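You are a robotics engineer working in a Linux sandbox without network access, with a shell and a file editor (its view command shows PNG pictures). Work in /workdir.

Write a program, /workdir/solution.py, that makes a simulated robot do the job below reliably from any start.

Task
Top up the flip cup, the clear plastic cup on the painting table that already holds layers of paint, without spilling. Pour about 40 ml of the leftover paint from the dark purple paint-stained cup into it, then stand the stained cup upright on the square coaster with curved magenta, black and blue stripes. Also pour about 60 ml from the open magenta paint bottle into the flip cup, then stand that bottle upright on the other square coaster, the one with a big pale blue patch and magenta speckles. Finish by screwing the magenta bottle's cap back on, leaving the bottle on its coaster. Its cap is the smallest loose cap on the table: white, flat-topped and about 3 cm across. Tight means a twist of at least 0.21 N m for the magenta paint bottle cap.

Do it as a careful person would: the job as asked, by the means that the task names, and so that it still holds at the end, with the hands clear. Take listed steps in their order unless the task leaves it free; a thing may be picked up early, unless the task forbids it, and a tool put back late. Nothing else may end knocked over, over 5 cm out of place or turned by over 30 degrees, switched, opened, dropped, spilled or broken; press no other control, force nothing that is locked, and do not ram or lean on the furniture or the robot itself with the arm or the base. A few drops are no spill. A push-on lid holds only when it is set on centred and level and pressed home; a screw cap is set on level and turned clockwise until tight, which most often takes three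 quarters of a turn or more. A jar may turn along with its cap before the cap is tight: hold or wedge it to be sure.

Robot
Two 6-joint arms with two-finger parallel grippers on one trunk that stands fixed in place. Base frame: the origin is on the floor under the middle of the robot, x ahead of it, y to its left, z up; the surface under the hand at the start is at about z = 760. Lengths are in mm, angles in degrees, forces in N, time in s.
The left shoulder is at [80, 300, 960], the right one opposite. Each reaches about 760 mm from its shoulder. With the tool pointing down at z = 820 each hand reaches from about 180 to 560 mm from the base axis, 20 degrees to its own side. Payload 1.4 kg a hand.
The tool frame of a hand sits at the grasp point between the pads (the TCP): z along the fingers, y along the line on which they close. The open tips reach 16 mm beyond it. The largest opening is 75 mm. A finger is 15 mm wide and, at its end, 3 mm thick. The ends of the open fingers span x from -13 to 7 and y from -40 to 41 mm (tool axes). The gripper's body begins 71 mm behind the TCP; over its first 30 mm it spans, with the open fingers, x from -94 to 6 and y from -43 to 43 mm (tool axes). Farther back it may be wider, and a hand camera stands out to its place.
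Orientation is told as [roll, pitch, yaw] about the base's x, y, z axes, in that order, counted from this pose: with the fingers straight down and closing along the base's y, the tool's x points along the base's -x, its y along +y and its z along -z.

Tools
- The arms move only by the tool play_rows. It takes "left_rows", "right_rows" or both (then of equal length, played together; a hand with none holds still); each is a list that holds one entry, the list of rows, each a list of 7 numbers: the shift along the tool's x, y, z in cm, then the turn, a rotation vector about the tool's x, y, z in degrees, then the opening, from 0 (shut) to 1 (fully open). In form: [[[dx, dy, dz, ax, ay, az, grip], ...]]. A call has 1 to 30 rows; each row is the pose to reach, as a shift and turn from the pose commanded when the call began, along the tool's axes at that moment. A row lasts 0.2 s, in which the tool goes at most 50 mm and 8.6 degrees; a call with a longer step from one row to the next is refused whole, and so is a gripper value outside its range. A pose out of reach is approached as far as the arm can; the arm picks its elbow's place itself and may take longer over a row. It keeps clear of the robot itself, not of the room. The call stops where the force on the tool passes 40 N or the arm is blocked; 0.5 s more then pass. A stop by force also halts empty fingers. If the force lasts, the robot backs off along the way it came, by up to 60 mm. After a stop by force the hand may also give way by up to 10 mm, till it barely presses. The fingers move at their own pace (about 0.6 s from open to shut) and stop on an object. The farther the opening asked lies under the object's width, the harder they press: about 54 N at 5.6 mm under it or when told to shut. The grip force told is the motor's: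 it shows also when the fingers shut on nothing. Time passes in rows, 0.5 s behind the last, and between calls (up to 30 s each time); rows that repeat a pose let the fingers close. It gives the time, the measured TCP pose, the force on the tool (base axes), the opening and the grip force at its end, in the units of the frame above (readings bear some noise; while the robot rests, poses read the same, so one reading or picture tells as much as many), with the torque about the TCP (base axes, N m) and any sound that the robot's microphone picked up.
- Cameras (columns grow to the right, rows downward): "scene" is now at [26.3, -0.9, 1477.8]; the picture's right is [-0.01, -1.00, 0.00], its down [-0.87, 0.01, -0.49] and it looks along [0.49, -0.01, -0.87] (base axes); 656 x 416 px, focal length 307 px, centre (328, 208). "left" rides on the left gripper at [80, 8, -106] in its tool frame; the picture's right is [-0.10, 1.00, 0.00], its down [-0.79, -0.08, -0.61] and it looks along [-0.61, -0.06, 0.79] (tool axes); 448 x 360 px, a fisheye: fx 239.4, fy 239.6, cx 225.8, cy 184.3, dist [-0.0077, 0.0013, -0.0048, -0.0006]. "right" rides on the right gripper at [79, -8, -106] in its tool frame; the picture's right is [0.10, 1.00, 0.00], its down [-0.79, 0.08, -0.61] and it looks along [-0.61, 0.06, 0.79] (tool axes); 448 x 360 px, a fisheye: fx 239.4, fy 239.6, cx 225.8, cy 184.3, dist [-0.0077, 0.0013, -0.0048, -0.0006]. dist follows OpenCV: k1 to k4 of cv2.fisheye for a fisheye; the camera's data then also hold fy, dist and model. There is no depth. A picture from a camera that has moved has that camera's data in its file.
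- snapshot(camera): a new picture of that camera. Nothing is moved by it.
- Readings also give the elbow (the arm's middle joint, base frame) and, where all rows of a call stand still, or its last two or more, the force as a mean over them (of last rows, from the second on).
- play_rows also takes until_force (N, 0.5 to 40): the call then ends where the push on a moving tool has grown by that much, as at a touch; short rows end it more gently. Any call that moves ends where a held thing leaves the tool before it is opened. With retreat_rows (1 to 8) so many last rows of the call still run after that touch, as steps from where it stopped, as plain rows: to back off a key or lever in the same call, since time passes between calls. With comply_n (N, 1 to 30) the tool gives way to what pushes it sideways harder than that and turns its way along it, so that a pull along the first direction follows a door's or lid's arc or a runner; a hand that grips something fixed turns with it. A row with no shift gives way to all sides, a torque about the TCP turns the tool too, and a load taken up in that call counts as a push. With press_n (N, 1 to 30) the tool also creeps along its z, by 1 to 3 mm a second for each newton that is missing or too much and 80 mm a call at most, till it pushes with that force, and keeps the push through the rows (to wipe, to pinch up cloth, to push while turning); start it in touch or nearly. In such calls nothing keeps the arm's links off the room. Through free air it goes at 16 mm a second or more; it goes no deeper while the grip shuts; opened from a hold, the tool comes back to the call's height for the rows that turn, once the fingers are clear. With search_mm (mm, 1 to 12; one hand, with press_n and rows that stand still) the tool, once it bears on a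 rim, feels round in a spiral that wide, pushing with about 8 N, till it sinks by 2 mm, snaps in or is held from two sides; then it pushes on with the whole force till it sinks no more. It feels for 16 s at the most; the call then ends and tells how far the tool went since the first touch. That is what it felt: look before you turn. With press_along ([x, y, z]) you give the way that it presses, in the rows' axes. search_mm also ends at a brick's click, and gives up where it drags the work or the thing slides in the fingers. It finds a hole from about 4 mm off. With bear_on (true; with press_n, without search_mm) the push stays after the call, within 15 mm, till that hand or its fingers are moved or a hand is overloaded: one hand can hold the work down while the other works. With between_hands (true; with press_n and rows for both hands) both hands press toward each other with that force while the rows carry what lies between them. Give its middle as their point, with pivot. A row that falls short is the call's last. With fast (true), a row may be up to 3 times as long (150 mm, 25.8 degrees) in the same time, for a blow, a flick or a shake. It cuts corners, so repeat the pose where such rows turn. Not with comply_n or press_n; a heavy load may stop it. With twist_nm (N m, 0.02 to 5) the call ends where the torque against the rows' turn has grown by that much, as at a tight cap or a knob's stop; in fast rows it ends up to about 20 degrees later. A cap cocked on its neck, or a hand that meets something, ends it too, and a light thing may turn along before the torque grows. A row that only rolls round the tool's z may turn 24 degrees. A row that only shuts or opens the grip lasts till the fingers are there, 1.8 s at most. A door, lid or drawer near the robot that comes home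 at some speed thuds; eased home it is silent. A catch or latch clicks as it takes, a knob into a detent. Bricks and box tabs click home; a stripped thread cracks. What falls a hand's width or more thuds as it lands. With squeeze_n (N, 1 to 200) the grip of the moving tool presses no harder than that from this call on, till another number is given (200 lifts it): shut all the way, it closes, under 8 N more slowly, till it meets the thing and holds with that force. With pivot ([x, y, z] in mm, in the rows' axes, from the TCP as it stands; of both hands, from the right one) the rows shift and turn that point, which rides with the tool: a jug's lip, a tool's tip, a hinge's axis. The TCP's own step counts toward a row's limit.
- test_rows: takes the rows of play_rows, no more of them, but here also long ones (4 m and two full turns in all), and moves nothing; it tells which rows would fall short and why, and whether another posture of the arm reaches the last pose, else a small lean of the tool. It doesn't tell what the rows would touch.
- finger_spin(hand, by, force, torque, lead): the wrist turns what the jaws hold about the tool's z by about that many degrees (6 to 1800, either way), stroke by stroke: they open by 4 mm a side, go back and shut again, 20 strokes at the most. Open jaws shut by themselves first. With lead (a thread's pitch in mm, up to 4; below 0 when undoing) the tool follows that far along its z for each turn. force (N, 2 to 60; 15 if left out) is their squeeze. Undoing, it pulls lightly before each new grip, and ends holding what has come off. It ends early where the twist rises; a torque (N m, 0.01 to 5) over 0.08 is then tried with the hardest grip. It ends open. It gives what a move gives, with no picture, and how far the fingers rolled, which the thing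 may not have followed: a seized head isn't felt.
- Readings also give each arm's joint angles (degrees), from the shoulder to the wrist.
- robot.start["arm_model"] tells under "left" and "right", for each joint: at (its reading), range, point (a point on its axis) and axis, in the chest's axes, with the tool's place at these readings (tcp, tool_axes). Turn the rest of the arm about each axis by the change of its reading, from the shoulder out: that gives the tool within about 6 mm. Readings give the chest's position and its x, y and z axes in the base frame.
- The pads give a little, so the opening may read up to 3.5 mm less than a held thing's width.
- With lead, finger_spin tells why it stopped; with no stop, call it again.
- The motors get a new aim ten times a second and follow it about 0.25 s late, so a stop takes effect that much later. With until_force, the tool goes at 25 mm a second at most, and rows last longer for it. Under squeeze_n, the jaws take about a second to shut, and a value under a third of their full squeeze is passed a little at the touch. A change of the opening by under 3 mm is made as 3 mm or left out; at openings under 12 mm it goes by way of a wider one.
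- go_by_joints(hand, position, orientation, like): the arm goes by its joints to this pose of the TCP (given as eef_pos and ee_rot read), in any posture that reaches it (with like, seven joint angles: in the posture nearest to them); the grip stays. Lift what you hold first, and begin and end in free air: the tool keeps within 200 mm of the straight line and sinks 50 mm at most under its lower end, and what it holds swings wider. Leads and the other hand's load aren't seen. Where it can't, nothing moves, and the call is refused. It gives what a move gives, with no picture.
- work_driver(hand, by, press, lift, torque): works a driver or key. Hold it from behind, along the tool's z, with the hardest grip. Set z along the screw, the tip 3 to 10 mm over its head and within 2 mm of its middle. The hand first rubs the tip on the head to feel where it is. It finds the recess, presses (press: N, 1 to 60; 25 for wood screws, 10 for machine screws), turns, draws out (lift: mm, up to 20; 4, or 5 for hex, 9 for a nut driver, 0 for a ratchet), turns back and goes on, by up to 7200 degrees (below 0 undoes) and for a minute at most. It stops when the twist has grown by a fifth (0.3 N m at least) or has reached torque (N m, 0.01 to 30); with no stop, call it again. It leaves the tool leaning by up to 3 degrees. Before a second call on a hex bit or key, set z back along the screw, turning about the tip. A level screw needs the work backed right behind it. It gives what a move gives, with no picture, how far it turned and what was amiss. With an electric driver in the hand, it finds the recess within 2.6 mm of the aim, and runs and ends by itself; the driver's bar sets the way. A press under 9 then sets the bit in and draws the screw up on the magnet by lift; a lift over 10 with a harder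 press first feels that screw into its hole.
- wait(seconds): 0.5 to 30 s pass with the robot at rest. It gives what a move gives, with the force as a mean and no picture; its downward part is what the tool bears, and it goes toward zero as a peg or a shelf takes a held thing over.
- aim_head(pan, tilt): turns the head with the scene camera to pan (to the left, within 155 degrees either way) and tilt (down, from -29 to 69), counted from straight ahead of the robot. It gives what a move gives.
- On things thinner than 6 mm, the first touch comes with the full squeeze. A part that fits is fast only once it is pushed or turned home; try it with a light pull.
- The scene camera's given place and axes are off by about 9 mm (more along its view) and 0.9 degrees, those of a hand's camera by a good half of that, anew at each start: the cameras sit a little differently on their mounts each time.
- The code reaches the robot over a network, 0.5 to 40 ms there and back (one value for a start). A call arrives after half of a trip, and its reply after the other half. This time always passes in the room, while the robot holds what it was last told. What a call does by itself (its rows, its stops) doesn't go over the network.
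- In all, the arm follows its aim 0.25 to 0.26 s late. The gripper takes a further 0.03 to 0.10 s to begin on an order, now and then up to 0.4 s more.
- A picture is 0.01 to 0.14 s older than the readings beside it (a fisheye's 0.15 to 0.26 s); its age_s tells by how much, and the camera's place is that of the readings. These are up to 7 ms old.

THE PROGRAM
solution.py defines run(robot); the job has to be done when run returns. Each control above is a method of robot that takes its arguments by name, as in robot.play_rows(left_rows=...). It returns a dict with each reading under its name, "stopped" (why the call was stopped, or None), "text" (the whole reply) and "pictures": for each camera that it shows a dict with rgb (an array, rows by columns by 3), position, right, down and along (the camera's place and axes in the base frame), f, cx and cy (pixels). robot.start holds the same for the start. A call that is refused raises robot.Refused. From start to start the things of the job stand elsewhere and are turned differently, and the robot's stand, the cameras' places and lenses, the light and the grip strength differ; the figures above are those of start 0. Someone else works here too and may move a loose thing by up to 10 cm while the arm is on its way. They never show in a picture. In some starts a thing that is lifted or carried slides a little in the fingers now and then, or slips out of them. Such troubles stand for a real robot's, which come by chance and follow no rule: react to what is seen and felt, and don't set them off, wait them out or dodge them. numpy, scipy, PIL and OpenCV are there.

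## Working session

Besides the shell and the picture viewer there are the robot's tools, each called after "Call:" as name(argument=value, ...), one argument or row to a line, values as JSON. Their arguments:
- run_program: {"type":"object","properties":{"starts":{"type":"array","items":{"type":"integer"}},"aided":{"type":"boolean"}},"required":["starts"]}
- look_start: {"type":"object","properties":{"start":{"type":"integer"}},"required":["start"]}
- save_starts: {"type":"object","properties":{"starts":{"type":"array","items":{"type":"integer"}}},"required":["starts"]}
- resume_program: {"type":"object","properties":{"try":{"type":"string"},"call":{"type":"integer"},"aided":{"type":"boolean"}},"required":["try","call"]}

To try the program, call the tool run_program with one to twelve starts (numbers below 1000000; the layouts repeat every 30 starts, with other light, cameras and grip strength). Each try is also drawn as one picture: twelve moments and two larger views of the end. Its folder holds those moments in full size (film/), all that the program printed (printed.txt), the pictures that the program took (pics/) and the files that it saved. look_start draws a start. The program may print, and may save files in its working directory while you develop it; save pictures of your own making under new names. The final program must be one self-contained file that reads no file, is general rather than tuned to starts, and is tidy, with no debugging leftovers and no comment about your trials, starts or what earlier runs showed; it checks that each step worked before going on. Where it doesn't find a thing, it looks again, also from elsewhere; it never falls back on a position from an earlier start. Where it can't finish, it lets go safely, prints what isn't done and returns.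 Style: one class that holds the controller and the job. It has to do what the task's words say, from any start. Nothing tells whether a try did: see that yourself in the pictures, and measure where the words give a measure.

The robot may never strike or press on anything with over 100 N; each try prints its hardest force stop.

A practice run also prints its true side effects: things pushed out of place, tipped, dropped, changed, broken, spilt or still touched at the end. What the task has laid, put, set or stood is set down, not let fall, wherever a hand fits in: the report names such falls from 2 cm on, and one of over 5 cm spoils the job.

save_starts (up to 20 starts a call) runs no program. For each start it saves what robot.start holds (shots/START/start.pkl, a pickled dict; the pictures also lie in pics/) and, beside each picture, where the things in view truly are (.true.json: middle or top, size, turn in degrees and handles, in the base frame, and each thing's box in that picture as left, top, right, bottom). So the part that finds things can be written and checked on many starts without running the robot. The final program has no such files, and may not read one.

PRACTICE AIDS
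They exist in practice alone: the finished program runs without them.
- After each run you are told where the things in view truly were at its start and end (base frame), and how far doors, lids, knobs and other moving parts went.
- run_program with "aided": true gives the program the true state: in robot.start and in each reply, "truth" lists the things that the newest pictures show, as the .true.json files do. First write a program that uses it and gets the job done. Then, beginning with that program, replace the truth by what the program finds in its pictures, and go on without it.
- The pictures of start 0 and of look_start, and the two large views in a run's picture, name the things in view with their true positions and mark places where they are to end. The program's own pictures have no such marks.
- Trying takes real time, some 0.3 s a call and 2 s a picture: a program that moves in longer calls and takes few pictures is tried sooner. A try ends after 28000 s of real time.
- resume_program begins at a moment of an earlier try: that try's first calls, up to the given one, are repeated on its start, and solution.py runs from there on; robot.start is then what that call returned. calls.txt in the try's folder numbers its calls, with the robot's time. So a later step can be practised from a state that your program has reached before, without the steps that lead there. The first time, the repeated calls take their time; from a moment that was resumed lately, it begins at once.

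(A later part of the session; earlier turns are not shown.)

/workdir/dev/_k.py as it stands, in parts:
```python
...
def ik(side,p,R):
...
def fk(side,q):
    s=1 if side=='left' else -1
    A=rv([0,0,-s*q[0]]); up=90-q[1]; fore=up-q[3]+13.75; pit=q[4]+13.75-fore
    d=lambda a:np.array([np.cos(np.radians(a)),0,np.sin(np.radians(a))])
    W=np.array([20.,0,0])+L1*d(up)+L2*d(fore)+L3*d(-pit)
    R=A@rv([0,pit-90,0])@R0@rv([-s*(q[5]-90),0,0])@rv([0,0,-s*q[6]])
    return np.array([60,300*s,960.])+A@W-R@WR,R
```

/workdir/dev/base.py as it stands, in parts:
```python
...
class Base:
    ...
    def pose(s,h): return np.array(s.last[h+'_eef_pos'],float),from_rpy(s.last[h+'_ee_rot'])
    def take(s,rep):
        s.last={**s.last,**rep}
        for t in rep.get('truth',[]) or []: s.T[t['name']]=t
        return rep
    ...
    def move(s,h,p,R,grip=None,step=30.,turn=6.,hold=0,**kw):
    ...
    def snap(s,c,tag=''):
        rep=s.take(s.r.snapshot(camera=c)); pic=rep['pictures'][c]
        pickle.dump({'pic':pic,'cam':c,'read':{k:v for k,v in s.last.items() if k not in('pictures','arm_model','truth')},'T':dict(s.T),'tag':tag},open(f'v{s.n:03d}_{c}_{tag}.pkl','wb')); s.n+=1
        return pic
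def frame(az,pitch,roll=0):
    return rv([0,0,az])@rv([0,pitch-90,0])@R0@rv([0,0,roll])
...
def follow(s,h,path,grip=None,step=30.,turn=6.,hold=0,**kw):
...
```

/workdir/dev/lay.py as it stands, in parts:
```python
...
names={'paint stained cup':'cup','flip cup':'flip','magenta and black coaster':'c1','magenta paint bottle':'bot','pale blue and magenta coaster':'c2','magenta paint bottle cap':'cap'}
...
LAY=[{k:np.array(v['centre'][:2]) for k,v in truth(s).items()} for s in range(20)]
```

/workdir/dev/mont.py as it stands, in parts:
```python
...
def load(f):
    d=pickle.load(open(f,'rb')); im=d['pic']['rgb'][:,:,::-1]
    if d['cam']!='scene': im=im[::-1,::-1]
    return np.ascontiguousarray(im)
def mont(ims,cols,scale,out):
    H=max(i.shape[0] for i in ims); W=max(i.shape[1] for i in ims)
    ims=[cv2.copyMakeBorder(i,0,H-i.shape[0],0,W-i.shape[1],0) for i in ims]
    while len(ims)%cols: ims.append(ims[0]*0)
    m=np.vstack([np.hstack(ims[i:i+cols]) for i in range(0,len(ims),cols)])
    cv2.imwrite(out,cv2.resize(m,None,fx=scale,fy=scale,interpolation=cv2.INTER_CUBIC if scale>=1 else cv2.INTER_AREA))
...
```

```bash
cd /workdir; cat dev/vis.py dev/t2.py dev/lay.py dev/mont.py dev/crop.py dev/mk.sh; cat shots/0/pics/*scene*.true.json | head -c 3500; ls shots/0 shots/0/pics
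```

```text
import numpy as np, cv2
from scipy.optimize import least_squares
from kin import *
TABLE=760.
class View:
    def __init__(s,pic):
        s.rgb=np.ascontiguousarray(pic['rgb']); s.c=np.array(pic['position'],float)
        A=np.array([pic['right'],pic['down'],pic['along']],float).T
        u,_,vt=np.linalg.svd(A); s.R=u@vt
        s.f=np.array([pic['f'],pic.get('fy',pic['f'])],float); s.o=np.array([pic['cx'],pic['cy']],float)-PIX
        s.k=np.array(pic['dist'],float) if pic.get('model')=='fisheye' else None
        s.c0,s.R0=s.c.copy(),s.R.copy()
    def pix(s,d):
        if s.k is None: return d[...,:2]/np.maximum(d[...,2:],1e-3)*s.f+s.o
        r=np.maximum(np.hypot(d[...,0],d[...,1]),1e-9); t=np.minimum(np.arctan2(r,d[...,2]),1.5); u=t*t; k=s.k
        return d[...,:2]*(t*(1+u*(k[0]+u*(k[1]+u*(k[2]+u*k[3]))))/r)[...,None]*s.f+s.o
    def project(s,P): return s.pix((np.asarray(P,float)-s.c)@s.R)
    def local(s,px):
        m=(np.asarray(px,float)-s.o)/s.f
        if s.k is None:
            d=np.concatenate([m,np.ones_like(m[...,:1])],-1); return d/np.linalg.norm(d,axis=-1,keepdims=True)
        r=np.maximum(np.linalg.norm(m,axis=-1),1e-9); t=r.copy(); k=s.k
        for _ in range(5):
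            u=t*t; t=r/(1+u*(k[0]+u*(k[1]+u*(k[2]+u*k[3]))))
        return np.concatenate([m*(np.sin(t)/r)[...,None],np.cos(t)[...,None]],-1)
    def rays(s,px): return s.local(px)@s.R.T
    def onplane(s,px,z):
        d=s.rays(px); t=(z-s.c[2])/np.minimum(d[...,2],-1e-3); return s.c+d*t[...,None]
PIX=0.5
def sample(img,px,border=0):
    return cv2.remap(img,px[...,0].astype(np.float32),px[...,1].astype(np.float32),cv2.INTER_LINEAR,borderMode=cv2.BORDER_CONSTANT,borderValue=border)
def bandpass(rgb,s1,s2):
    g=np.log(rgb.astype(np.float32)+20)
    return cv2.GaussianBlur(g,(0,0),s1)-cv2.GaussianBlur(g,(0,0),s2)
def matches(v,ref,search,half=9,stride=9,thr=.6):
    H,W=v.rgb.shape[:2]
    a=bandpass(cv2.resize(v.rgb,(W//2,H//2),interpolation=cv2.INTER_AREA),.7,4)
    g=np.stack(np.meshgrid(np.arange(W),np.arange(H)),-1).astype(float)
    P=v.onplane(g,TABLE); q=ref.project(P)
    ok=(v.rays(g)[...,2]<-.2)&(q>0).all(-1)&(q<ref.rgb.shape[1::-1]).all(-1)
    b=cv2.remap(ref.rgb,q[...,0].astype(np.float32),q[...,1].astype(np.float32),cv2.INTER_CUBIC,borderMode=cv2.BORDER_REPLICATE)
    b=bandpass(cv2.resize(b,(W//2,H//2),interpolation=cv2.INTER_AREA),.7,4)
    b=cv2.copyMakeBorder(b,*[search]*4,cv2.BORDER_CONSTANT,value=0)
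    out=[]
    for y in range(half,H//2-half,stride):
        for x in range(half,W//2-half,stride):
            if not ok[2*y,2*x]: continue
            t=a[y-half:y+half+1,x-half:x+half+1]
            if t.std()<.015: continue
            c=cv2.matchTemplate(b[y-half:y+half+1+2*search,x-half:x+half+1+2*search],t,cv2.TM_CCOEFF_NORMED)
            _,m,_,(i,j)=cv2.minMaxLoc(c)
            if m<thr or not(0<i<2*search and 0<j<2*search): continue
            n=c[j-1:j+2,i-1:i+2].astype(float)
            gr=np.array([n[1,2]-n[1,0],n[2,1]-n[0,1]])/2; xy=(n[0,0]+n[2,2]-n[0,2]-n[2,0])/4
            Hs=-np.array([[n[1,0]+n[1,2]-2*m,xy],[xy,n[0,1]+n[2,1]-2*m]])
            if np.linalg.eigvalsh(Hs)[0]<.02: continue
            d=np.linalg.solve(Hs,gr)
            p=np.array([2*x+.5,2*y+.5]); out.append([*p,*(p+2*(np.array([i,j])-search+d)),m])
    out=np.array(out).reshape(-1,5)
    return out[:,:2],v.onplane(out[:,2:4],TABLE),out[:,4]
def localize(v,ref):
    for search,scale in((18,4),(5,1.2),(3,.7)):
        px,P,m=matches(v,ref,search)
        if len(px)<8: return None
        def res(x,w=1):
            R=rv(x[3:])@v.R0
            return np.r_[((v.pix((P-v.c0-x[:3])@R)-px)*w).ravel(),x[:3]/20,x[3:]/6]
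        x=np.r_[v.c-v.c0,rvec(v.R@v.R0.T)]
        if search>10:
            d=px-v.project(P); D=np.linalg.norm(d[:,None]-d,axis=-1)<7
            k=D[D.sum(1).argmax()]; x=least_squares(res,x,args=(k[:,None]*1.,),loss='cauchy',f_scale=2).x
        x=least_squares(res,x,loss='cauchy',f_scale=scale).x
        v.c=v.c0+x[:3]; v.R=rv(x[3:])@v.R0
    e=np.linalg.norm(v.project(P)-px,axis=1); k=e<1.5
    v.px,v.P=px[k],P[k]
    return x,k.sum(),len(k),np.sqrt((e[k]**2).mean())
import pickle,glob,time
from vis import *
from mont import mont
np.set_printoptions(precision=1,suppress=True,linewidth=150)
L=[pickle.load(open(f,'rb')) for f in sorted(glob.glob('/workdir/runs/002*/v*.pkl'))]
ref=View(L[1]['pic']); V={}
for i in (2,3,4,5,6,8,9,10,11):
    V[i]=v=View(L[i]['pic']); localize(v,ref); v.q=ref.project(v.P)
ks=list(V)
def setx(x):
    ref.c=ref.c0+x[:3]; ref.R=rv(x[3:6])@ref.R0
    for j,i in enumerate(ks):
        y=x[6+6*j:12+6*j]; v=V[i]; v.c=v.c0+y[:3]; v.R=rv(y[3:])@v.R0
def res(x):
    setx(x); r=[x[:3]/6,x[3:6]/.6]
    for j,i in enumerate(ks):
        y=x[6+6*j:12+6*j]; v=V[i]; r+=[(v.project(ref.onplane(v.q,TABLE))-v.px).ravel()/.7,y[:3]/8,y[3:]/3]
    return np.concatenate(r)
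x=least_squares(res,np.zeros(6+6*len(ks)),loss='soft_l1').x; setx(x); print(x.reshape(-1,6))
T=L[0]['T']; ims=[]
def side(v,c,ax_off=0):
    d=c[:2]-v.c[:2]; d/=np.linalg.norm(d); n=np.array([d[1],-d[0]])
    s=np.arange(-60,60,.2); z=np.arange(185,-20,-.2)
    S,Z=np.meshgrid(s,z); P=np.dstack([c[0]+S*n[0],c[1]+S*n[1],Z+760])
    im=cv2.remap(v.rgb,*[a.astype(np.float32) for a in np.moveaxis(v.project(P),-1,0)],cv2.INTER_CUBIC)[:,:,::-1].copy()
    for k in range(0,181,10): y=int((185-k)*5); cv2.line(im,(0,y),(600,y),(0,255,255) if k%50==0 else (0,160,0),1); cv2.putText(im,str(k),(0,y),0,.4,(0,0,255))
    for k in range(-50,51,10): cv2.line(im,(300+5*k,0),(300+5*k,1025),(0,255,255) if k==0 else (0,160,0),1)
    print(v.c-[c[0],c[1],760])
    return im
for i,n in((4,'paint stained cup'),(9,'magenta paint bottle'),(9,'flip cup')): ims.append(side(V[i],np.array(T[n]['centre'])))
mont(ims,3,.9,'/workdir/view/a.png')
import json,os,numpy as np
names={'paint stained cup':'cup','flip cup':'flip','magenta and black coaster':'c1','magenta paint bottle':'bot','pale blue and magenta coaster':'c2','magenta paint bottle cap':'cap'}
def truth(s):
    T={}
    for c in ['scene','left','right']:
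        for t in json.load(open(f'/workdir/shots/{s}/pics/000_{c}.true.json'))['things']:
            T.setdefault(names.get(t['name'],t['name']),t)
    return T
LAY=[{k:np.array(v['centre'][:2]) for k,v in truth(s).items()} for s in range(20)]
import sys,pickle,cv2,numpy as np,glob
def load(f):
    d=pickle.load(open(f,'rb')); im=d['pic']['rgb'][:,:,::-1]
    if d['cam']!='scene': im=im[::-1,::-1]
    return np.ascontiguousarray(im)
def mont(ims,cols,scale,out):
    H=max(i.shape[0] for i in ims); W=max(i.shape[1] for i in ims)
    ims=[cv2.copyMakeBorder(i,0,H-i.shape[0],0,W-i.shape[1],0) for i in ims]
    while len(ims)%cols: ims.append(ims[0]*0)
    m=np.vstack([np.hstack(ims[i:i+cols]) for i in range(0,len(ims),cols)])
    cv2.imwrite(out,cv2.resize(m,None,fx=scale,fy=scale,interpolation=cv2.INTER_CUBIC if scale>=1 else cv2.INTER_AREA))
if __name__=='__main__':
    run,cols,scale=sys.argv[1],int(sys.argv[2]),float(sys.argv[3])
    d=glob.glob(f'/workdir/runs/{run}*')[0]
    ims=[]
    for n in sys.argv[4:]:
        f=glob.glob(f'{d}/v{int(n):03d}_*.pkl')[0]; im=load(f)
        cv2.putText(im,f.split('/')[-1][:-4],(3,12),0,.4,(0,255,255)); ims.append(im)
    mont(ims,cols,scale,'/workdir/view/a.png')
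import sys
from mont import *
run,cols,scale=sys.argv[1],int(sys.argv[2]),float(sys.argv[3]); x0,y0,x1,y1=map(int,sys.argv[4].split(','))
d=glob.glob(f'/workdir/runs/{run}*')[0]; ims=[]
for n in sys.argv[5:]:
    f=glob.glob(f'{d}/v{int(n):03d}_*.pkl')[0]; im=cv2.resize(load(f)[y0:y1,x0:x1],None,fx=scale,fy=scale,interpolation=cv2.INTER_CUBIC)
    cv2.putText(im,f.split('/')[-1][:-4],(3,12),0,.4,(0,0,255)); ims.append(im)
mont(ims,cols,1,'/workdir/view/b.png')
cd /workdir; sed '/^if __name__/,$d' dev/kin.py > dev/_k.py; cat dev/_k.py dev/base.py dev/$1.py > solution.py
{"time_s": 0.0, "things": [{"name": "paint stained cup", "centre": [477.0, 259.0, 822.0], "size": [92.0, 89.0, 124.0], "yaw": 174.0, "tilt": 0, "foot_top_z": [760.0, 884.0], "box": [197, 158, 242, 210]}, {"name": "flip cup", "centre": [590.0, -34.0, 822.0], "size": [92.0, 89.0, 124.0], "yaw": -175.0, "tilt": 0, "foot_top_z": [760.0, 884.0], "box": [319, 123, 357, 174]}, {"name": "magenta and black coaster", "centre": [327.0, 208.0, 763.0], "size": [100.0, 100.0, 7.0], "yaw": 76.0, "tilt": 0, "foot_top_z": [760.0, 767.0], "box": [215, 229, 268, 275]}, {"name": "magenta paint bottle", "centre": [579.0, -152.0, 845.0], "size": [58.0, 58.0, 170.0], "yaw": 139.0, "tilt": 0, "foot_top_z": [760.0, 930.0], "box": [368, 122, 396, 176]}, {"name": "pale blue and magenta coaster", "centre": [441.0, -2.0, 763.0], "size": [100.0, 100.0, 7.0], "yaw": -65.0, "tilt": 0, "foot_top_z": [760.0, 767.0], "box": [302, 189, 352, 233]}, {"name": "magenta paint bottle cap", "centre": [420.0, -110.0, 768.0], "size": [32.0, 31.0, 17.0], "yaw": -90.0, "tilt": 0, "foot_top_z": [760.0, 777.0], "box": [361, 209, 374, 222]}, {"name": "toothpick", "centre": [677.0, 255.0, 761.0], "size": [70.0, 2.0, 2.0], "yaw": -66.0, "tilt": 0, "foot_top_z":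 [760.0, 762.0]}, {"name": "purple coated stir stick", "centre": [700.0, -350.0, 761.0], "size": [150.0, 17.0, 2.0], "yaw": -4.0, "tilt": 0, "foot_top_z": [760.0, 762.0], "box": [433, 119, 442, 146]}, {"name": "clean stir stick", "centre": [696.0, -380.0, 761.0], "size": [150.0, 17.0, 2.0], "yaw": -1.0, "tilt": 0, "foot_top_z": [760.0, 762.0], "box": [441, 120, 452, 144]}, {"name": "clean stir stick", "centre": [692.0, -410.0, 761.0], "size": [150.0, 17.0, 2.0], "yaw": 2.0, "tilt": 0, "foot_top_z": [760.0, 762.0], "box": [450, 121, 459, 139]}, {"name": "plastic riser", "centre": [718.0, 476.0, 791.0], "size": [84.0, 84.0, 62.0], "yaw": -90.0, "tilt": 0, "foot_top_z": [760.0, 822.0], "box": [179, 126, 188, 137]}, {"name": "orange stained stir stick", "centre": [668.0, 56.0, 761.0], "size": [150.0, 17.0, 2.0], "yaw": -85.0, "tilt": 0, "foot_top_z": [760.0, 762.0], "box": [282, 142, 331, 150]}, {"name": "plastic riser", "centre": [739.0, 44.0, 791.0], "size": [84.0, 84.0, 62.0], "yaw": -90.0, "tilt": 0, "foot_top_z": [760.0, 822.0], "box": [297, 108, 325, 139]}]}shots/0:
pics
start.pkl

shots/0/pics:
000_left.json
000_left.png
000_left.true.json
000_right.json
000_right.png
000_right.true.json
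000_scene.json
000_scene.png
000_scene.true.json
```

```bash
cd /workdir; for e in e4 e5 e6 e7 e8; do echo "## $e"; cat dev/$e.py; done; ls runs/011_start0 | head -60; cat shots/0/pics/000_left.json
```

```text
## e4
def run(robot):
    b=Base(robot)
    flip=np.array([590,-34,822.]); c1=np.array([327,208,767.]); bot=np.array([579,-152,760.]); c2=np.array([441,-2,767.])
    b.cmd['left']=(np.array([477,259,944.]),frame(-78,42,180)); b.grip['left']=0
    b.move('right',[420,-200,980],frame(15,35))
    R=frame(-95,42,180); d=hor(-95); g=c1+[0,0,36]
    b.move('left',g+[0,0,100],R,turn=4); b.move('left',g+[0,0,15],R,step=15); b.settle('left',g+[0,0,15],R); b.snap('left','pl'); print(b.T['paint stained cup'])
    c,C=b.cmd['left']
    for k in range(5):
        b.move('left',c-[0,0,6*k+6],C,step=3)
    b.snap('scene','pl'); print(b.T['paint stained cup'])
    b.move('left',*b.cmd['left'],grip=1,hold=4)
    b.move('left',g-80*d+[0,0,8],R,step=10); b.move('left',g-80*d+[0,0,200],R); b.snap('scene','pl'); print(b.T['paint stained cup'])
    b.swing('left',*look('left',[*flip[:2],850],320,-35,45,14)); time.sleep(.3); b.snap('left','flip')
    psi=15; R=frame(psi,12); d=hor(psi); g=bot+[0,0,105]
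    b.move('right',g-90*d+[0,0,10],R); b.settle('right',g-90*d,R); time.sleep(.3); b.snap('right','pre')
    c,C=b.cmd['right']; b.move('right',c+90*d,C,step=12); b.settle('right',g,R);time.sleep(.3); b.snap('right','at'); b.snap('scene','at')
    b.move('right',*b.cmd['right'],grip=0,hold=6,squeeze_n=25); b.snap('right','shut'); print(b.T['magenta paint bottle'])
    b.move('right',g+[0,0,100],R,step=15); b.settle('right',g+[0,0,100],R); time.sleep(.3); b.snap('right','up'); b.snap('scene','up'); print(b.T['magenta paint bottle'])
## e5
def run(robot):
    b=Base(robot)
    flip=np.array([590,-34,822.]); c2=np.array([441,-2,767.])
    b.cmd['right']=(np.array([589.6,-148.6,998.6]),rv([1.4,-5.2,.6])@b.pose('right')[1]); b.grip['right']=0
    b.cmd['left']=look('left',[*flip[:2],850],320,-35,45,14)
    b.move('right',[560,-230,998.6],b.cmd['right'][1])
    b.swing('left',*look('left',[*flip[:2],850],380,-65,42,14)); time.sleep(.3); b.snap('left','flip')
    G=frame(0,12); g=np.array([0,0,105.]); psi=35; phi=98; d=hor(phi)
    P=lambda t,dz=0,o=(0,0,0):pour(np.array([*flip[:2],930+dz])-6*d+o,t,phi,psi,G,g,170,12)
    def go(p,R,**kw):
        a,B=b.pose('right'); c,C=b.cmd['right']
        b.follow('right',[(p+c-a,C@B.T@R)],**kw); print(np.round(ik('right',p,R)[0]))
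    path=[P(20,100,(0,-60,0)),P(40,50,(0,-20,0)),P(55,15)]
    for x in path: go(*x,step=15,turn=3)
    for t in(65,76,82,85,88,91,94,97):
        go(*P(t),turn=2); b.snap('left',f'p{t}')
        r=b.take(robot.wait(seconds=2)); b.snap('left',f'p{t}')
        print(t,b.T['magenta paint bottle']['tilt'],b.T['magenta paint bottle']['centre'],b.T['flip cup']['centre'])
    b.snap('scene','p'); b.snap('right','p')
    go(*P(60,10),turn=6); b.snap('left','back'); time.sleep(3); b.snap('left','back')
    for x in path[::-1]: go(*x,step=15,turn=3)
    b.snap('left','back')
## e6
def run(robot):
    b=Base(robot)
    c2=np.array([441,-2,767.]); cap=np.array([420,-110,760.])
    b.cmd['right']=(np.array([601.5,-133.4,985.8]),rv([.8,-2.5,.7])@b.pose('right')[1]); b.grip['right']=0
    b.swing('left',[400,250,1020],frame(-40,40))
    R=frame(38,12); d=hor(38); g=c2+[-6,-5,105]
    b.go('right',[520,-130,990],frame(25,12),turn=4); b.go('right',g+[0,0,60],R,turn=4)
    b.go('right',g+[0,0,15],R,step=12); b.settle('right',g+[0,0,15],R); b.snap('scene','pl'); print(b.T['magenta paint bottle'])
    c,C=b.cmd['right']
    for k in range(6): b.move('right',c-[0,0,7*k+7],C,step=3)
    b.snap('scene','pl'); print(b.T['magenta paint bottle'])
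    b.settle('right',g,R)
    b.move('right',*b.cmd['right'],grip=1,hold=4)
    b.move('right',g-80*d+[0,0,8],R,step=10); b.move('right',g-90*d+[0,0,100],R); b.snap('scene','pl'); print(b.T['magenta paint bottle'])
    bot=np.array([*b.T['magenta paint bottle']['centre'][:2],767])
    R=frame(15,65); g=cap+[0,0,21]-4*hor(15)
    b.swing('right',g+[0,0,100],R); time.sleep(.3); b.snap('right','cap')
    b.move('right',g+[0,0,25],R,grip=.75,step=15); b.settle('right',g+[0,0,25],R); time.sleep(.3); b.snap('right','cap')
    b.go('right',g,R,step=8); b.settle('right',g,R); time.sleep(.3); b.snap('right','cap')
    b.move('right',*b.cmd['right'],grip=0,hold=6,squeeze_n=20); b.snap('right','cap'); print(b.T['magenta paint bottle cap'],b.pose('right')[0])
    b.move('right',g+[0,-30,200],R); time.sleep(.3); b.snap('right','cap'); print(b.T['magenta paint bottle cap'],b.pose('right')[0])
    R=frame(-55,20); d=hor(-55); g=bot+[0,0,68]-4*d
    b.swing('left',g-90*d+[0,0,160],frame(-55,30)); b.move('left',g-70*d+[0,0,5],R); b.settle('left',g-70*d,R); time.sleep(.3); b.snap('left','hold')
    b.go('left',g,R,step=12); b.settle('left',g,R); time.sleep(.3); b.snap('left','hold')
    b.move('left',*b.cmd['left'],grip=0,hold=6,squeeze_n=40); b.snap('left','hold'); b.snap('scene','hold'); print(b.T['magenta paint bottle'])
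    print(b.cmd)
## e7
def run(robot):
    b=Base(robot)
    bot=np.array([438,-10,767.])
    b.cmd['right']=(np.array([416.1,-141,981]),frame(15,65)); b.grip['right']=0
    b.cmd['left']=(np.array([400,250,1020.]),frame(-40,40))
    R=frame(-98,20); d=hor(-98); g=bot+[0,0,68]-4*d
    b.swing('left',g-90*d+[0,0,160],frame(-98,25)); b.move('left',g-70*d+[0,0,5],R); b.settle('left',g-70*d,R); time.sleep(.3); b.snap('left','hold')
    b.go('left',g,R,step=12); b.settle('left',g,R); time.sleep(.3); b.snap('left','hold')
    b.move('left',*b.cmd['left'],grip=0,hold=6,squeeze_n=40); b.snap('left','hold'); b.snap('scene','hold'); print(b.T['magenta paint bottle'])
    bot=np.array([*b.T['magenta paint bottle']['centre'][:2],767])
    R=frame(40,65); g=bot+[0,0,170+12+25]-4*hor(40)
    b.go('right',g+[0,0,20],R); b.settle('right',g,R); time.sleep(.3); b.snap('right','over'); b.snap('scene','over'); print(b.T['magenta paint bottle cap'])
    for k in range(2):
        g[:2]+=bot[:2]-b.T['magenta paint bottle cap']['centre'][:2]; g[2]-=8
        b.settle('right',g,R,tol=.5); time.sleep(.3); b.snap('right','over'); print(b.T['magenta paint bottle cap'],b.T['magenta paint bottle']['centre'])
    print(b.cmd['right'][0],to_rpy(b.cmd['right'][1]))
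## e8
def run(robot):
    b=Base(robot)
    b.cmd['right']=(np.array([438.4,-10.2,952.9]),from_rpy([-.2,-24.35,40.67])); b.grip['right']=0
    def st():
        b.snap('right','s'); t=b.T['magenta paint bottle cap']; u=b.T['magenta paint bottle']
        print('CAP',t['centre'],t['yaw'],t['tilt'],'BOT',u['centre'],u['yaw'],u['tilt'],{k:v for k,v in t.items() if k not in('name','centre','size','yaw','tilt','foot_top_z')},'tcp',b.pose('right')[0])
    def call(rows,**kw):
        rep=b.take(robot.play_rows(right_rows=[[[float(x) for x in r] for r in rows]],**kw))
        print(rep['time_s'],rep['right_wrist_force'],rep['right_ft_torque'],rep['right_ee_rot'],rep['right_gripper_width'],rep['stopped'],[l for l in rep['text'].split('\n') if not l.startswith(('left_','right_','chest','head','time','left joints allow','right joints allow'))])
    up=b.cmd['right'][1].T@[0,0,1.]
    piv=[float(x) for x in b.cmd['right'][1].T@(4*hor(40)+[0,0,-12])]
    call([[0]*7]*5,press_n=6,press_along=[float(-x) for x in up],search_mm=5); st()
    def turn(a,g,n,**kw): call([[0,0,0,*(up*a*k/n),g] for k in range(1,n+1)],pivot=piv,**kw)
    turn(-35,0,7,twist_nm=.3); st()
    for i in range(7):
        call([[0,0,0,0,0,0,.58]]*3); turn(70,.58,12); st()
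        call([[0]*7]*5,squeeze_n=30)
        turn(-70,0,14,twist_nm=.3); st()
calls.txt
film
film.png
pics
printed.txt
solution.py
v000_right_s.pkl
v001_right_s.pkl
v002_right_s.pkl
v003_right_s.pkl
v004_right_s.pkl
v005_right_s.pkl
v006_right_s.pkl
v007_right_s.pkl
v008_right_s.pkl
v009_right_s.pkl
v010_right_s.pkl
v011_right_s.pkl
v012_right_s.pkl
v013_right_s.pkl
v014_right_s.pkl
v015_right_s.pkl
{"position": [318.7, 309.3, 991.7], "right": [0.1021, 0.9948, 0.0069], "down": [0.7856, -0.0848, 0.6129], "along": [0.6102, -0.0573, -0.7902], "f": 239.4, "cx": 225.8, "cy": 184.3, "fy": 239.6, "dist": [-0.0077, 0.0013, -0.0048, -0.0006], "model": "fisheye", "age_s": 0.198}
```

View /workdir/start0/pics/000_scene.png

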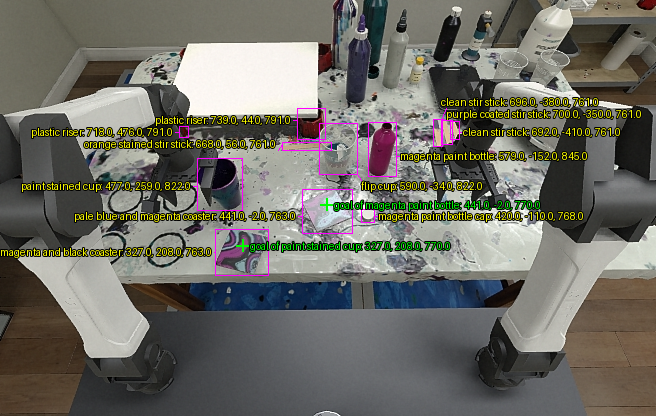

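```bash
cd /workdir; cat > dev/t8.py <<'E'
from lay import *
for s in range(20):
    T=json.load(open(f'/workdir/shots/{s}/pics/000_scene.true.json'))['things']
    print(s,{k:tuple(int(x) for x in LAY[s][k]) for k in names.values() if k in LAY[s]},[(t['centre'][:2],t['yaw']) for t in T if t['name']=='plastic riser' and t['centre'][0]<850 and t['centre'][1]<250])
E
cd dev; python3 t8.py; cd ..
cat > dev/e9.py <<'E'
def run(robot):
    b=Base(robot); log=[]
    b.show=lambda h,tag='':log.append((h,b.cmd[h],b.pose(h)))
    import builtins
    def sw(h,p,R):
        a=ik(h,*b.cmd[h])[0]; q,m=ik(h,np.array(p,float),R)
        if m<2: print('skip',h,np.round(p),round(m)); return False
        n=int(np.abs(a-q).max()/4)+1
        path=[fk(h,a+(q-a)*k/n) for k in range(1,n)]+[(np.array(p,float),R)]
        low=min(min(P[2],(P+B@[95,0,-106])[2],(P+B@[-94,0,-71])[2]) for P,B in path)
        if low<945: print('low',h,np.round(p),round(low)); return False
        b.follow(h,path,hold=1); return True
    home={h:(np.array([340,s*330,1010.]),frame(0,80)) for h,s in(('left',1),('right',-1))}
    for h in home: b.move(h,b.cmd[h][0]+[0,0,90],b.cmd[h][1])
    for h in home: sw(h,*home[h])
    b.take(robot.aim_head(pan=0,tilt=55)); time.sleep(.3); b.snap('scene','ref')
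    T={k:np.array(v['centre']) for k,v in b.T.items()}
    for h,s in(('left',1),('right',-1)):
        b.snap(h,'home')
        P=[([400,s*170,990],frame(-s*10,85)),([470,s*60,990],frame(-s*30,70)),([520,s*200,1000],frame(0,60)),([420,s*120,980],frame(-s*75,70)),
           ([480,s*250,990],frame(-s*80,42,180)),([380,s*150,990],frame(-s*100,42,180)),([560,s*60,1010],frame(-s*75,45,110*s)),([560,s*60,1010],frame(-s*40,45,-60*s)),([600,s*200,1050],frame(-s*15,40)),([400,s*330,1000],frame(s*25,70))]
        for i,(p,R) in enumerate(P):
            if sw(h,p,R): time.sleep(.3); b.snap(h,f'k{i}')
        sw(h,*home[h])
    pickle.dump(log,open('log.pkl','wb'))
E
sh dev/mk.sh e9
```

```text
0 {'cup': (477, 259), 'flip': (590, -34), 'c1': (327, 208), 'bot': (579, -152), 'c2': (441, -2), 'cap': (420, -110)} [([739.0, 44.0], -90.0)]
1 {'cup': (497, 160), 'flip': (594, -3), 'c1': (322, 189), 'bot': (533, -242), 'c2': (420, -17), 'cap': (420, -160)} []
2 {'cup': (469, 148), 'flip': (529, -70), 'c1': (315, 115), 'bot': (440, -270), 'c2': (369, -34), 'cap': (370, -210)} []
3 {'cup': (469, 228), 'flip': (538, -46), 'c1': (318, 225), 'bot': (441, -169), 'c2': (357, -48), 'cap': (370, -160)} [([689.0, -6.0], -90.0)]
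4 {'cup': (565, 228), 'flip': (634, 45), 'c1': (403, 173), 'bot': (624, -224), 'c2': (434, 15), 'cap': (470, -160)} []
5 {'cup': (435, 146), 'flip': (520, -47), 'c1': (277, 155), 'bot': (448, -177), 'c2': (330, -38), 'cap': (370, -160)} [([689.0, -6.0], -90.0)]
6 {'cup': (528, 149), 'flip': (585, -68), 'c1': (390, 151), 'bot': (634, -193), 'c2': (442, -26), 'cap': (420, -210)} [([739.0, -56.0], -90.0)]
7 {'cup': (505, 165), 'flip': (587, -106), 'c1': (324, 38), 'bot': (519, -247), 'c2': (458, -78), 'cap': (420, -210)} [([739.0, -56.0], -90.0)]
8 {'cup': (530, 185), 'flip': (561, -50), 'c1': (385, 105), 'bot': (647, -307), 'c2': (424, -112), 'cap': (420, -210)} [([739.0, -56.0], -90.0)]
9 {'cup': (552, 165), 'flip': (612, -30), 'c1': (397, 152), 'bot': (717, -156), 'c2': (473, -62), 'cap': (470, -160)} []
10 {'cup': (476, 271), 'flip': (524, -35), 'c1': (269, 188), 'bot': (511, -195), 'c2': (362, -9), 'cap': (370, -160)} [([689.0, -6.0], -90.0)]
11 {'cup': (480, 222), 'flip': (573, -11), 'c1': (341, 134), 'bot': (599, -252), 'c2': (429, -110), 'cap': (420, -210)} [([739.0, -56.0], -90.0)]
12 {'cup': (572, 243), 'flip': (615, 7), 'c1': (409, 185), 'bot': (714, -138), 'c2': (445, -23), 'cap': (470, -160)} []
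13 {'cup': (418, 214), 'flip': (486, -107), 'c1': (299, 134), 'bot': (583, -254), 'c2': (380, -30), 'cap': (370, -160)} [([689.0, -6.0], -90.0)]
14 {'cup': (492, 154), 'flip': (522, -23), 'c1': (338, 24), 'bot': (568, -212), 'c2': (392, -115), 'cap': (420, -210)} [([739.0, -56.0], -90.0)]
15 {'cup': (480, 335), 'flip': (482, 65), 'c1': (317, 309), 'bot': (445, -157), 'c2': (338, 41), 'cap': (370, -110)} []
16 {'cup': (459, 246), 'flip': (546, 118), 'c1': (315, 233), 'bot': (525, -139), 'c2': (352, 37), 'cap': (370, -110)} [([689.0, 44.0], -90.0)]
17 {'cup': (554, 131), 'flip': (589, -14), 'c1': (396, 219), 'bot': (610, -197), 'c2': (422, -35), 'cap': (470, -160)} []
18 {'cup': (455, 152), 'flip': (456, 33), 'c1': (294, 151), 'bot': (547, -213), 'c2': (330, -108), 'cap': (370, -210)} [([689.0, -56.0], -90.0)]
19 {'cup': (457, 268), 'flip': (538, -13), 'c1': (334, 128), 'bot': (543, -177), 'c2': (361, -36), 'cap': (370, -160)} [([689.0, -6.0], -90.0)]
```

Call:
run_program(
  starts=[1,2,3,4],
  aided=true,
)

```text
start 1: the program ran to its end; ended at 80 s after 48 calls; force stops 0; side effects: none; picture: runs/012_start1/film.png
truly, at the start (base frame, mm): paint stained cup middle [497.0, 160.0, 822.0], turned 176.0 degrees; flip cup middle [594.0, -3.0, 822.0], turned -175.0 degrees; magenta and black coaster middle [322.0, 189.0, 763.0], turned 86.0 degrees; magenta paint bottle middle [533.0, -242.0, 845.0], turned -151.0 degrees; pale blue and magenta coaster middle [420.0, -17.0, 763.0], turned -48.0 degrees; magenta paint bottle cap middle [420.0, -160.0, 768.0], turned -90.0 degrees; toothpick middle [677.0, 205.0, 761.0], turned -66.0 degrees; purple coated stir stick middle [700.0, -400.0, 761.0], turned -4.0 degrees; clean stir stick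 middle [696.0, -430.0, 761.0], turned -1.0 degrees; clean stir stick middle [692.0, -460.0, 761.0], turned 2.0 degrees; plastic riser middle [718.0, 426.0, 791.0], turned -90.0 degrees; orange stained stir stick middle [668.0, 6.0, 761.0], turned -85.0 degrees
truly, at the end (base frame, mm): paint stained cup middle [497.0, 160.0, 822.0], turned 176.0 degrees; flip cup middle [594.0, -3.0, 822.0], turned -175.0 degrees; magenta and black coaster middle [322.0, 189.0, 763.0], turned 86.0 degrees; magenta paint bottle middle [533.0, -242.0, 845.0], turned -151.0 degrees; pale blue and magenta coaster middle [420.0, -17.0, 763.0], turned -48.0 degrees; magenta paint bottle cap middle [420.0, -160.0, 768.0], turned -90.0 degrees; purple coated stir stick middle [700.0, -400.0, 761.0], turned -4.0 degrees; clean stir stick middle [696.0, -430.0, 761.0], turned -1.0 degrees; plastic riser middle [718.0, 426.0, 791.0], turned -90.0 degrees; clean stir stick middle [692.0, -460.0, 761.0], turned 2.0 degrees
skip left [ 560   60 1010] -41
skip right [ 560  -60 1010] -41

start 2: the program ran to its end; ended at 78 s after 48 calls; force stops 0; side effects: none; picture: runs/012_start2/film.png
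truly, at the start (base frame, mm): paint stained cup middle [469.0, 148.0, 822.0], turned 106.0 degrees; flip cup middle [529.0, -70.0, 822.0], turned 17.0 degrees; magenta and black coaster middle [315.0, 115.0, 763.0], turned 86.0 degrees; magenta paint bottle middle [440.0, -270.0, 845.0], turned 177.0 degrees; pale blue and magenta coaster middle [369.0, -34.0, 763.0], turned -51.0 degrees; magenta paint bottle cap middle [370.0, -210.0, 768.0], turned -90.0 degrees; plastic riser middle [668.0, 376.0, 791.0], turned -90.0 degrees; purple coated stir stick middle [650.0, -450.0, 761.0], turned -4.0 degrees; clean stir stick middle [646.0, -480.0, 761.0], turned -1.0 degrees; clean stir stick middle [642.0, -510.0, 761.0], turned 2.0 degrees; orange stained stir stick middle [618.0, -44.0, 761.0], turned -85.0 degrees
truly, at the end (base frame, mm): paint stained cup middle [469.0, 148.0, 822.0], turned 106.0 degrees; flip cup middle [529.0, -70.0, 822.0], turned 17.0 degrees; magenta and black coaster middle [315.0, 115.0, 763.0], turned 86.0 degrees; magenta paint bottle middle [440.0, -270.0, 845.0], turned 177.0 degrees; pale blue and magenta coaster middle [369.0, -34.0, 763.0], turned -51.0 degrees; magenta paint bottle cap middle [370.0, -210.0, 768.0], turned -90.0 degrees; plastic riser middle [668.0, 376.0, 791.0], turned -90.0 degrees; purple coated stir stick middle [650.0, -450.0, 761.0], turned -4.0 degrees; toothpick middle [627.0, 155.0, 761.0], turned -66.0 degrees; clean stir stick middle [642.0, -510.0, 761.0], turned 2.0 degrees
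skip left [ 560   60 1010] -41
skip right [ 560  -60 1010] -41

start 3: the program ran to its end; ended at 80 s after 48 calls; force stops 0; side effects: none; picture: runs/012_start3/film.png
truly, at the start (base frame, mm): paint stained cup middle [469.0, 228.0, 822.0], turned -179.0 degrees; flip cup middle [538.0, -46.0, 822.0], turned 44.0 degrees; magenta and black coaster middle [318.0, 225.0, 763.0], turned 106.0 degrees; magenta paint bottle middle [441.0, -169.0, 845.0], turned 167.0 degrees; pale blue and magenta coaster middle [357.0, -48.0, 763.0], turned 175.0 degrees; magenta paint bottle cap middle [370.0, -160.0, 768.0], turned -90.0 degrees; toothpick middle [627.0, 205.0, 761.0], turned -66.0 degrees; purple coated stir stick middle [650.0, -400.0, 761.0], turned -4.0 degrees; clean stir stick middle [646.0, -430.0, 761.0], turned -1.0 degrees; plastic riser middle [668.0, 426.0, 791.0], turned -90.0 degrees; clean stir stick middle [642.0, -460.0, 761.0], turned 2.0 degrees; orange stained stir stick middle [618.0, 6.0, 761.0], turned -85.0 degrees; plastic riser middle [689.0, -6.0, 791.0], turned -90.0 degrees
truly, at the end (base frame, mm): paint stained cup middle [469.0, 228.0, 822.0], turned -179.0 degrees; flip cup middle [538.0, -46.0, 822.0], turned 44.0 degrees; magenta and black coaster middle [318.0, 225.0, 763.0], turned 106.0 degrees; magenta paint bottle middle [441.0, -169.0, 845.0], turned 167.0 degrees; pale blue and magenta coaster middle [357.0, -48.0, 763.0], turned 175.0 degrees; magenta paint bottle cap middle [370.0, -160.0, 768.0], turned -90.0 degrees; purple coated stir stick middle [650.0, -400.0, 761.0], turned -4.0 degrees; clean stir stick middle [646.0, -430.0, 761.0], turned -1.0 degrees; plastic riser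 middle [668.0, 426.0, 791.0], turned -90.0 degrees; clean stir stick middle [642.0, -460.0, 761.0], turned 2.0 degrees
skip left [ 560   60 1010] -41
skip right [ 560  -60 1010] -41

start 4: the program ran to its end; ended at 79 s after 48 calls; force stops 0; side effects: none; picture: runs/012_start4/film.png
truly, at the start (base frame, mm): paint stained cup middle [565.0, 228.0, 822.0], turned 94.0 degrees; flip cup middle [634.0, 45.0, 822.0], turned 94.0 degrees; magenta and black coaster middle [403.0, 173.0, 763.0], turned 149.0 degrees; magenta paint bottle middle [624.0, -224.0, 845.0], turned -123.0 degrees; pale blue and magenta coaster middle [434.0, 15.0, 763.0], turned -169.0 degrees; magenta paint bottle cap middle [470.0, -160.0, 768.0], turned -90.0 degrees; purple coated stir stick middle [750.0, -400.0, 761.0], turned -4.0 degrees; clean stir stick middle [746.0, -430.0, 761.0], turned -1.0 degrees; clean stir stick middle [742.0, -460.0, 761.0], turned 2.0 degrees; plastic riser middle [768.0, 426.0, 791.0], turned -90.0 degrees
truly, at the end (base frame, mm): paint stained cup middle [565.0, 228.0, 822.0], turned 94.0 degrees; flip cup middle [634.0, 45.0, 822.0], turned 94.0 degrees; magenta and black coaster middle [403.0, 173.0, 763.0], turned 149.0 degrees; magenta paint bottle middle [624.0, -224.0, 845.0], turned -123.0 degrees; pale blue and magenta coaster middle [434.0, 15.0, 763.0], turned -169.0 degrees; magenta paint bottle cap middle [470.0, -160.0, 768.0], turned -90.0 degrees
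skip left [ 560   60 1010] -41
skip right [ 560  -60 1010] -41
```

```bash
cd /workdir/dev; cat > m2.py <<'E'
import sys
from mont import *
# m2.py out cols scale glob...
out,cols,scale=sys.argv[1],int(sys.argv[2]),float(sys.argv[3]); ims=[]
for g in sys.argv[4:]:
    for f in sorted(glob.glob('/workdir/runs/'+g)):
        im=load(f) if f.endswith('pkl') else cv2.imread(f)
        cv2.putText(im,f[14:-4],(3,12),0,.4,(0,255,255)); ims.append(im)
mont(ims,cols,scale,f'/workdir/view/{out}.png')
E
python3 m2.py a 2 1.2 '012*/v000*'; python3 m2.py b 4 .9 '012_start2/v00[1-9]*' '012_start2/v01[0-2]*'
```

```text
(no output)
```

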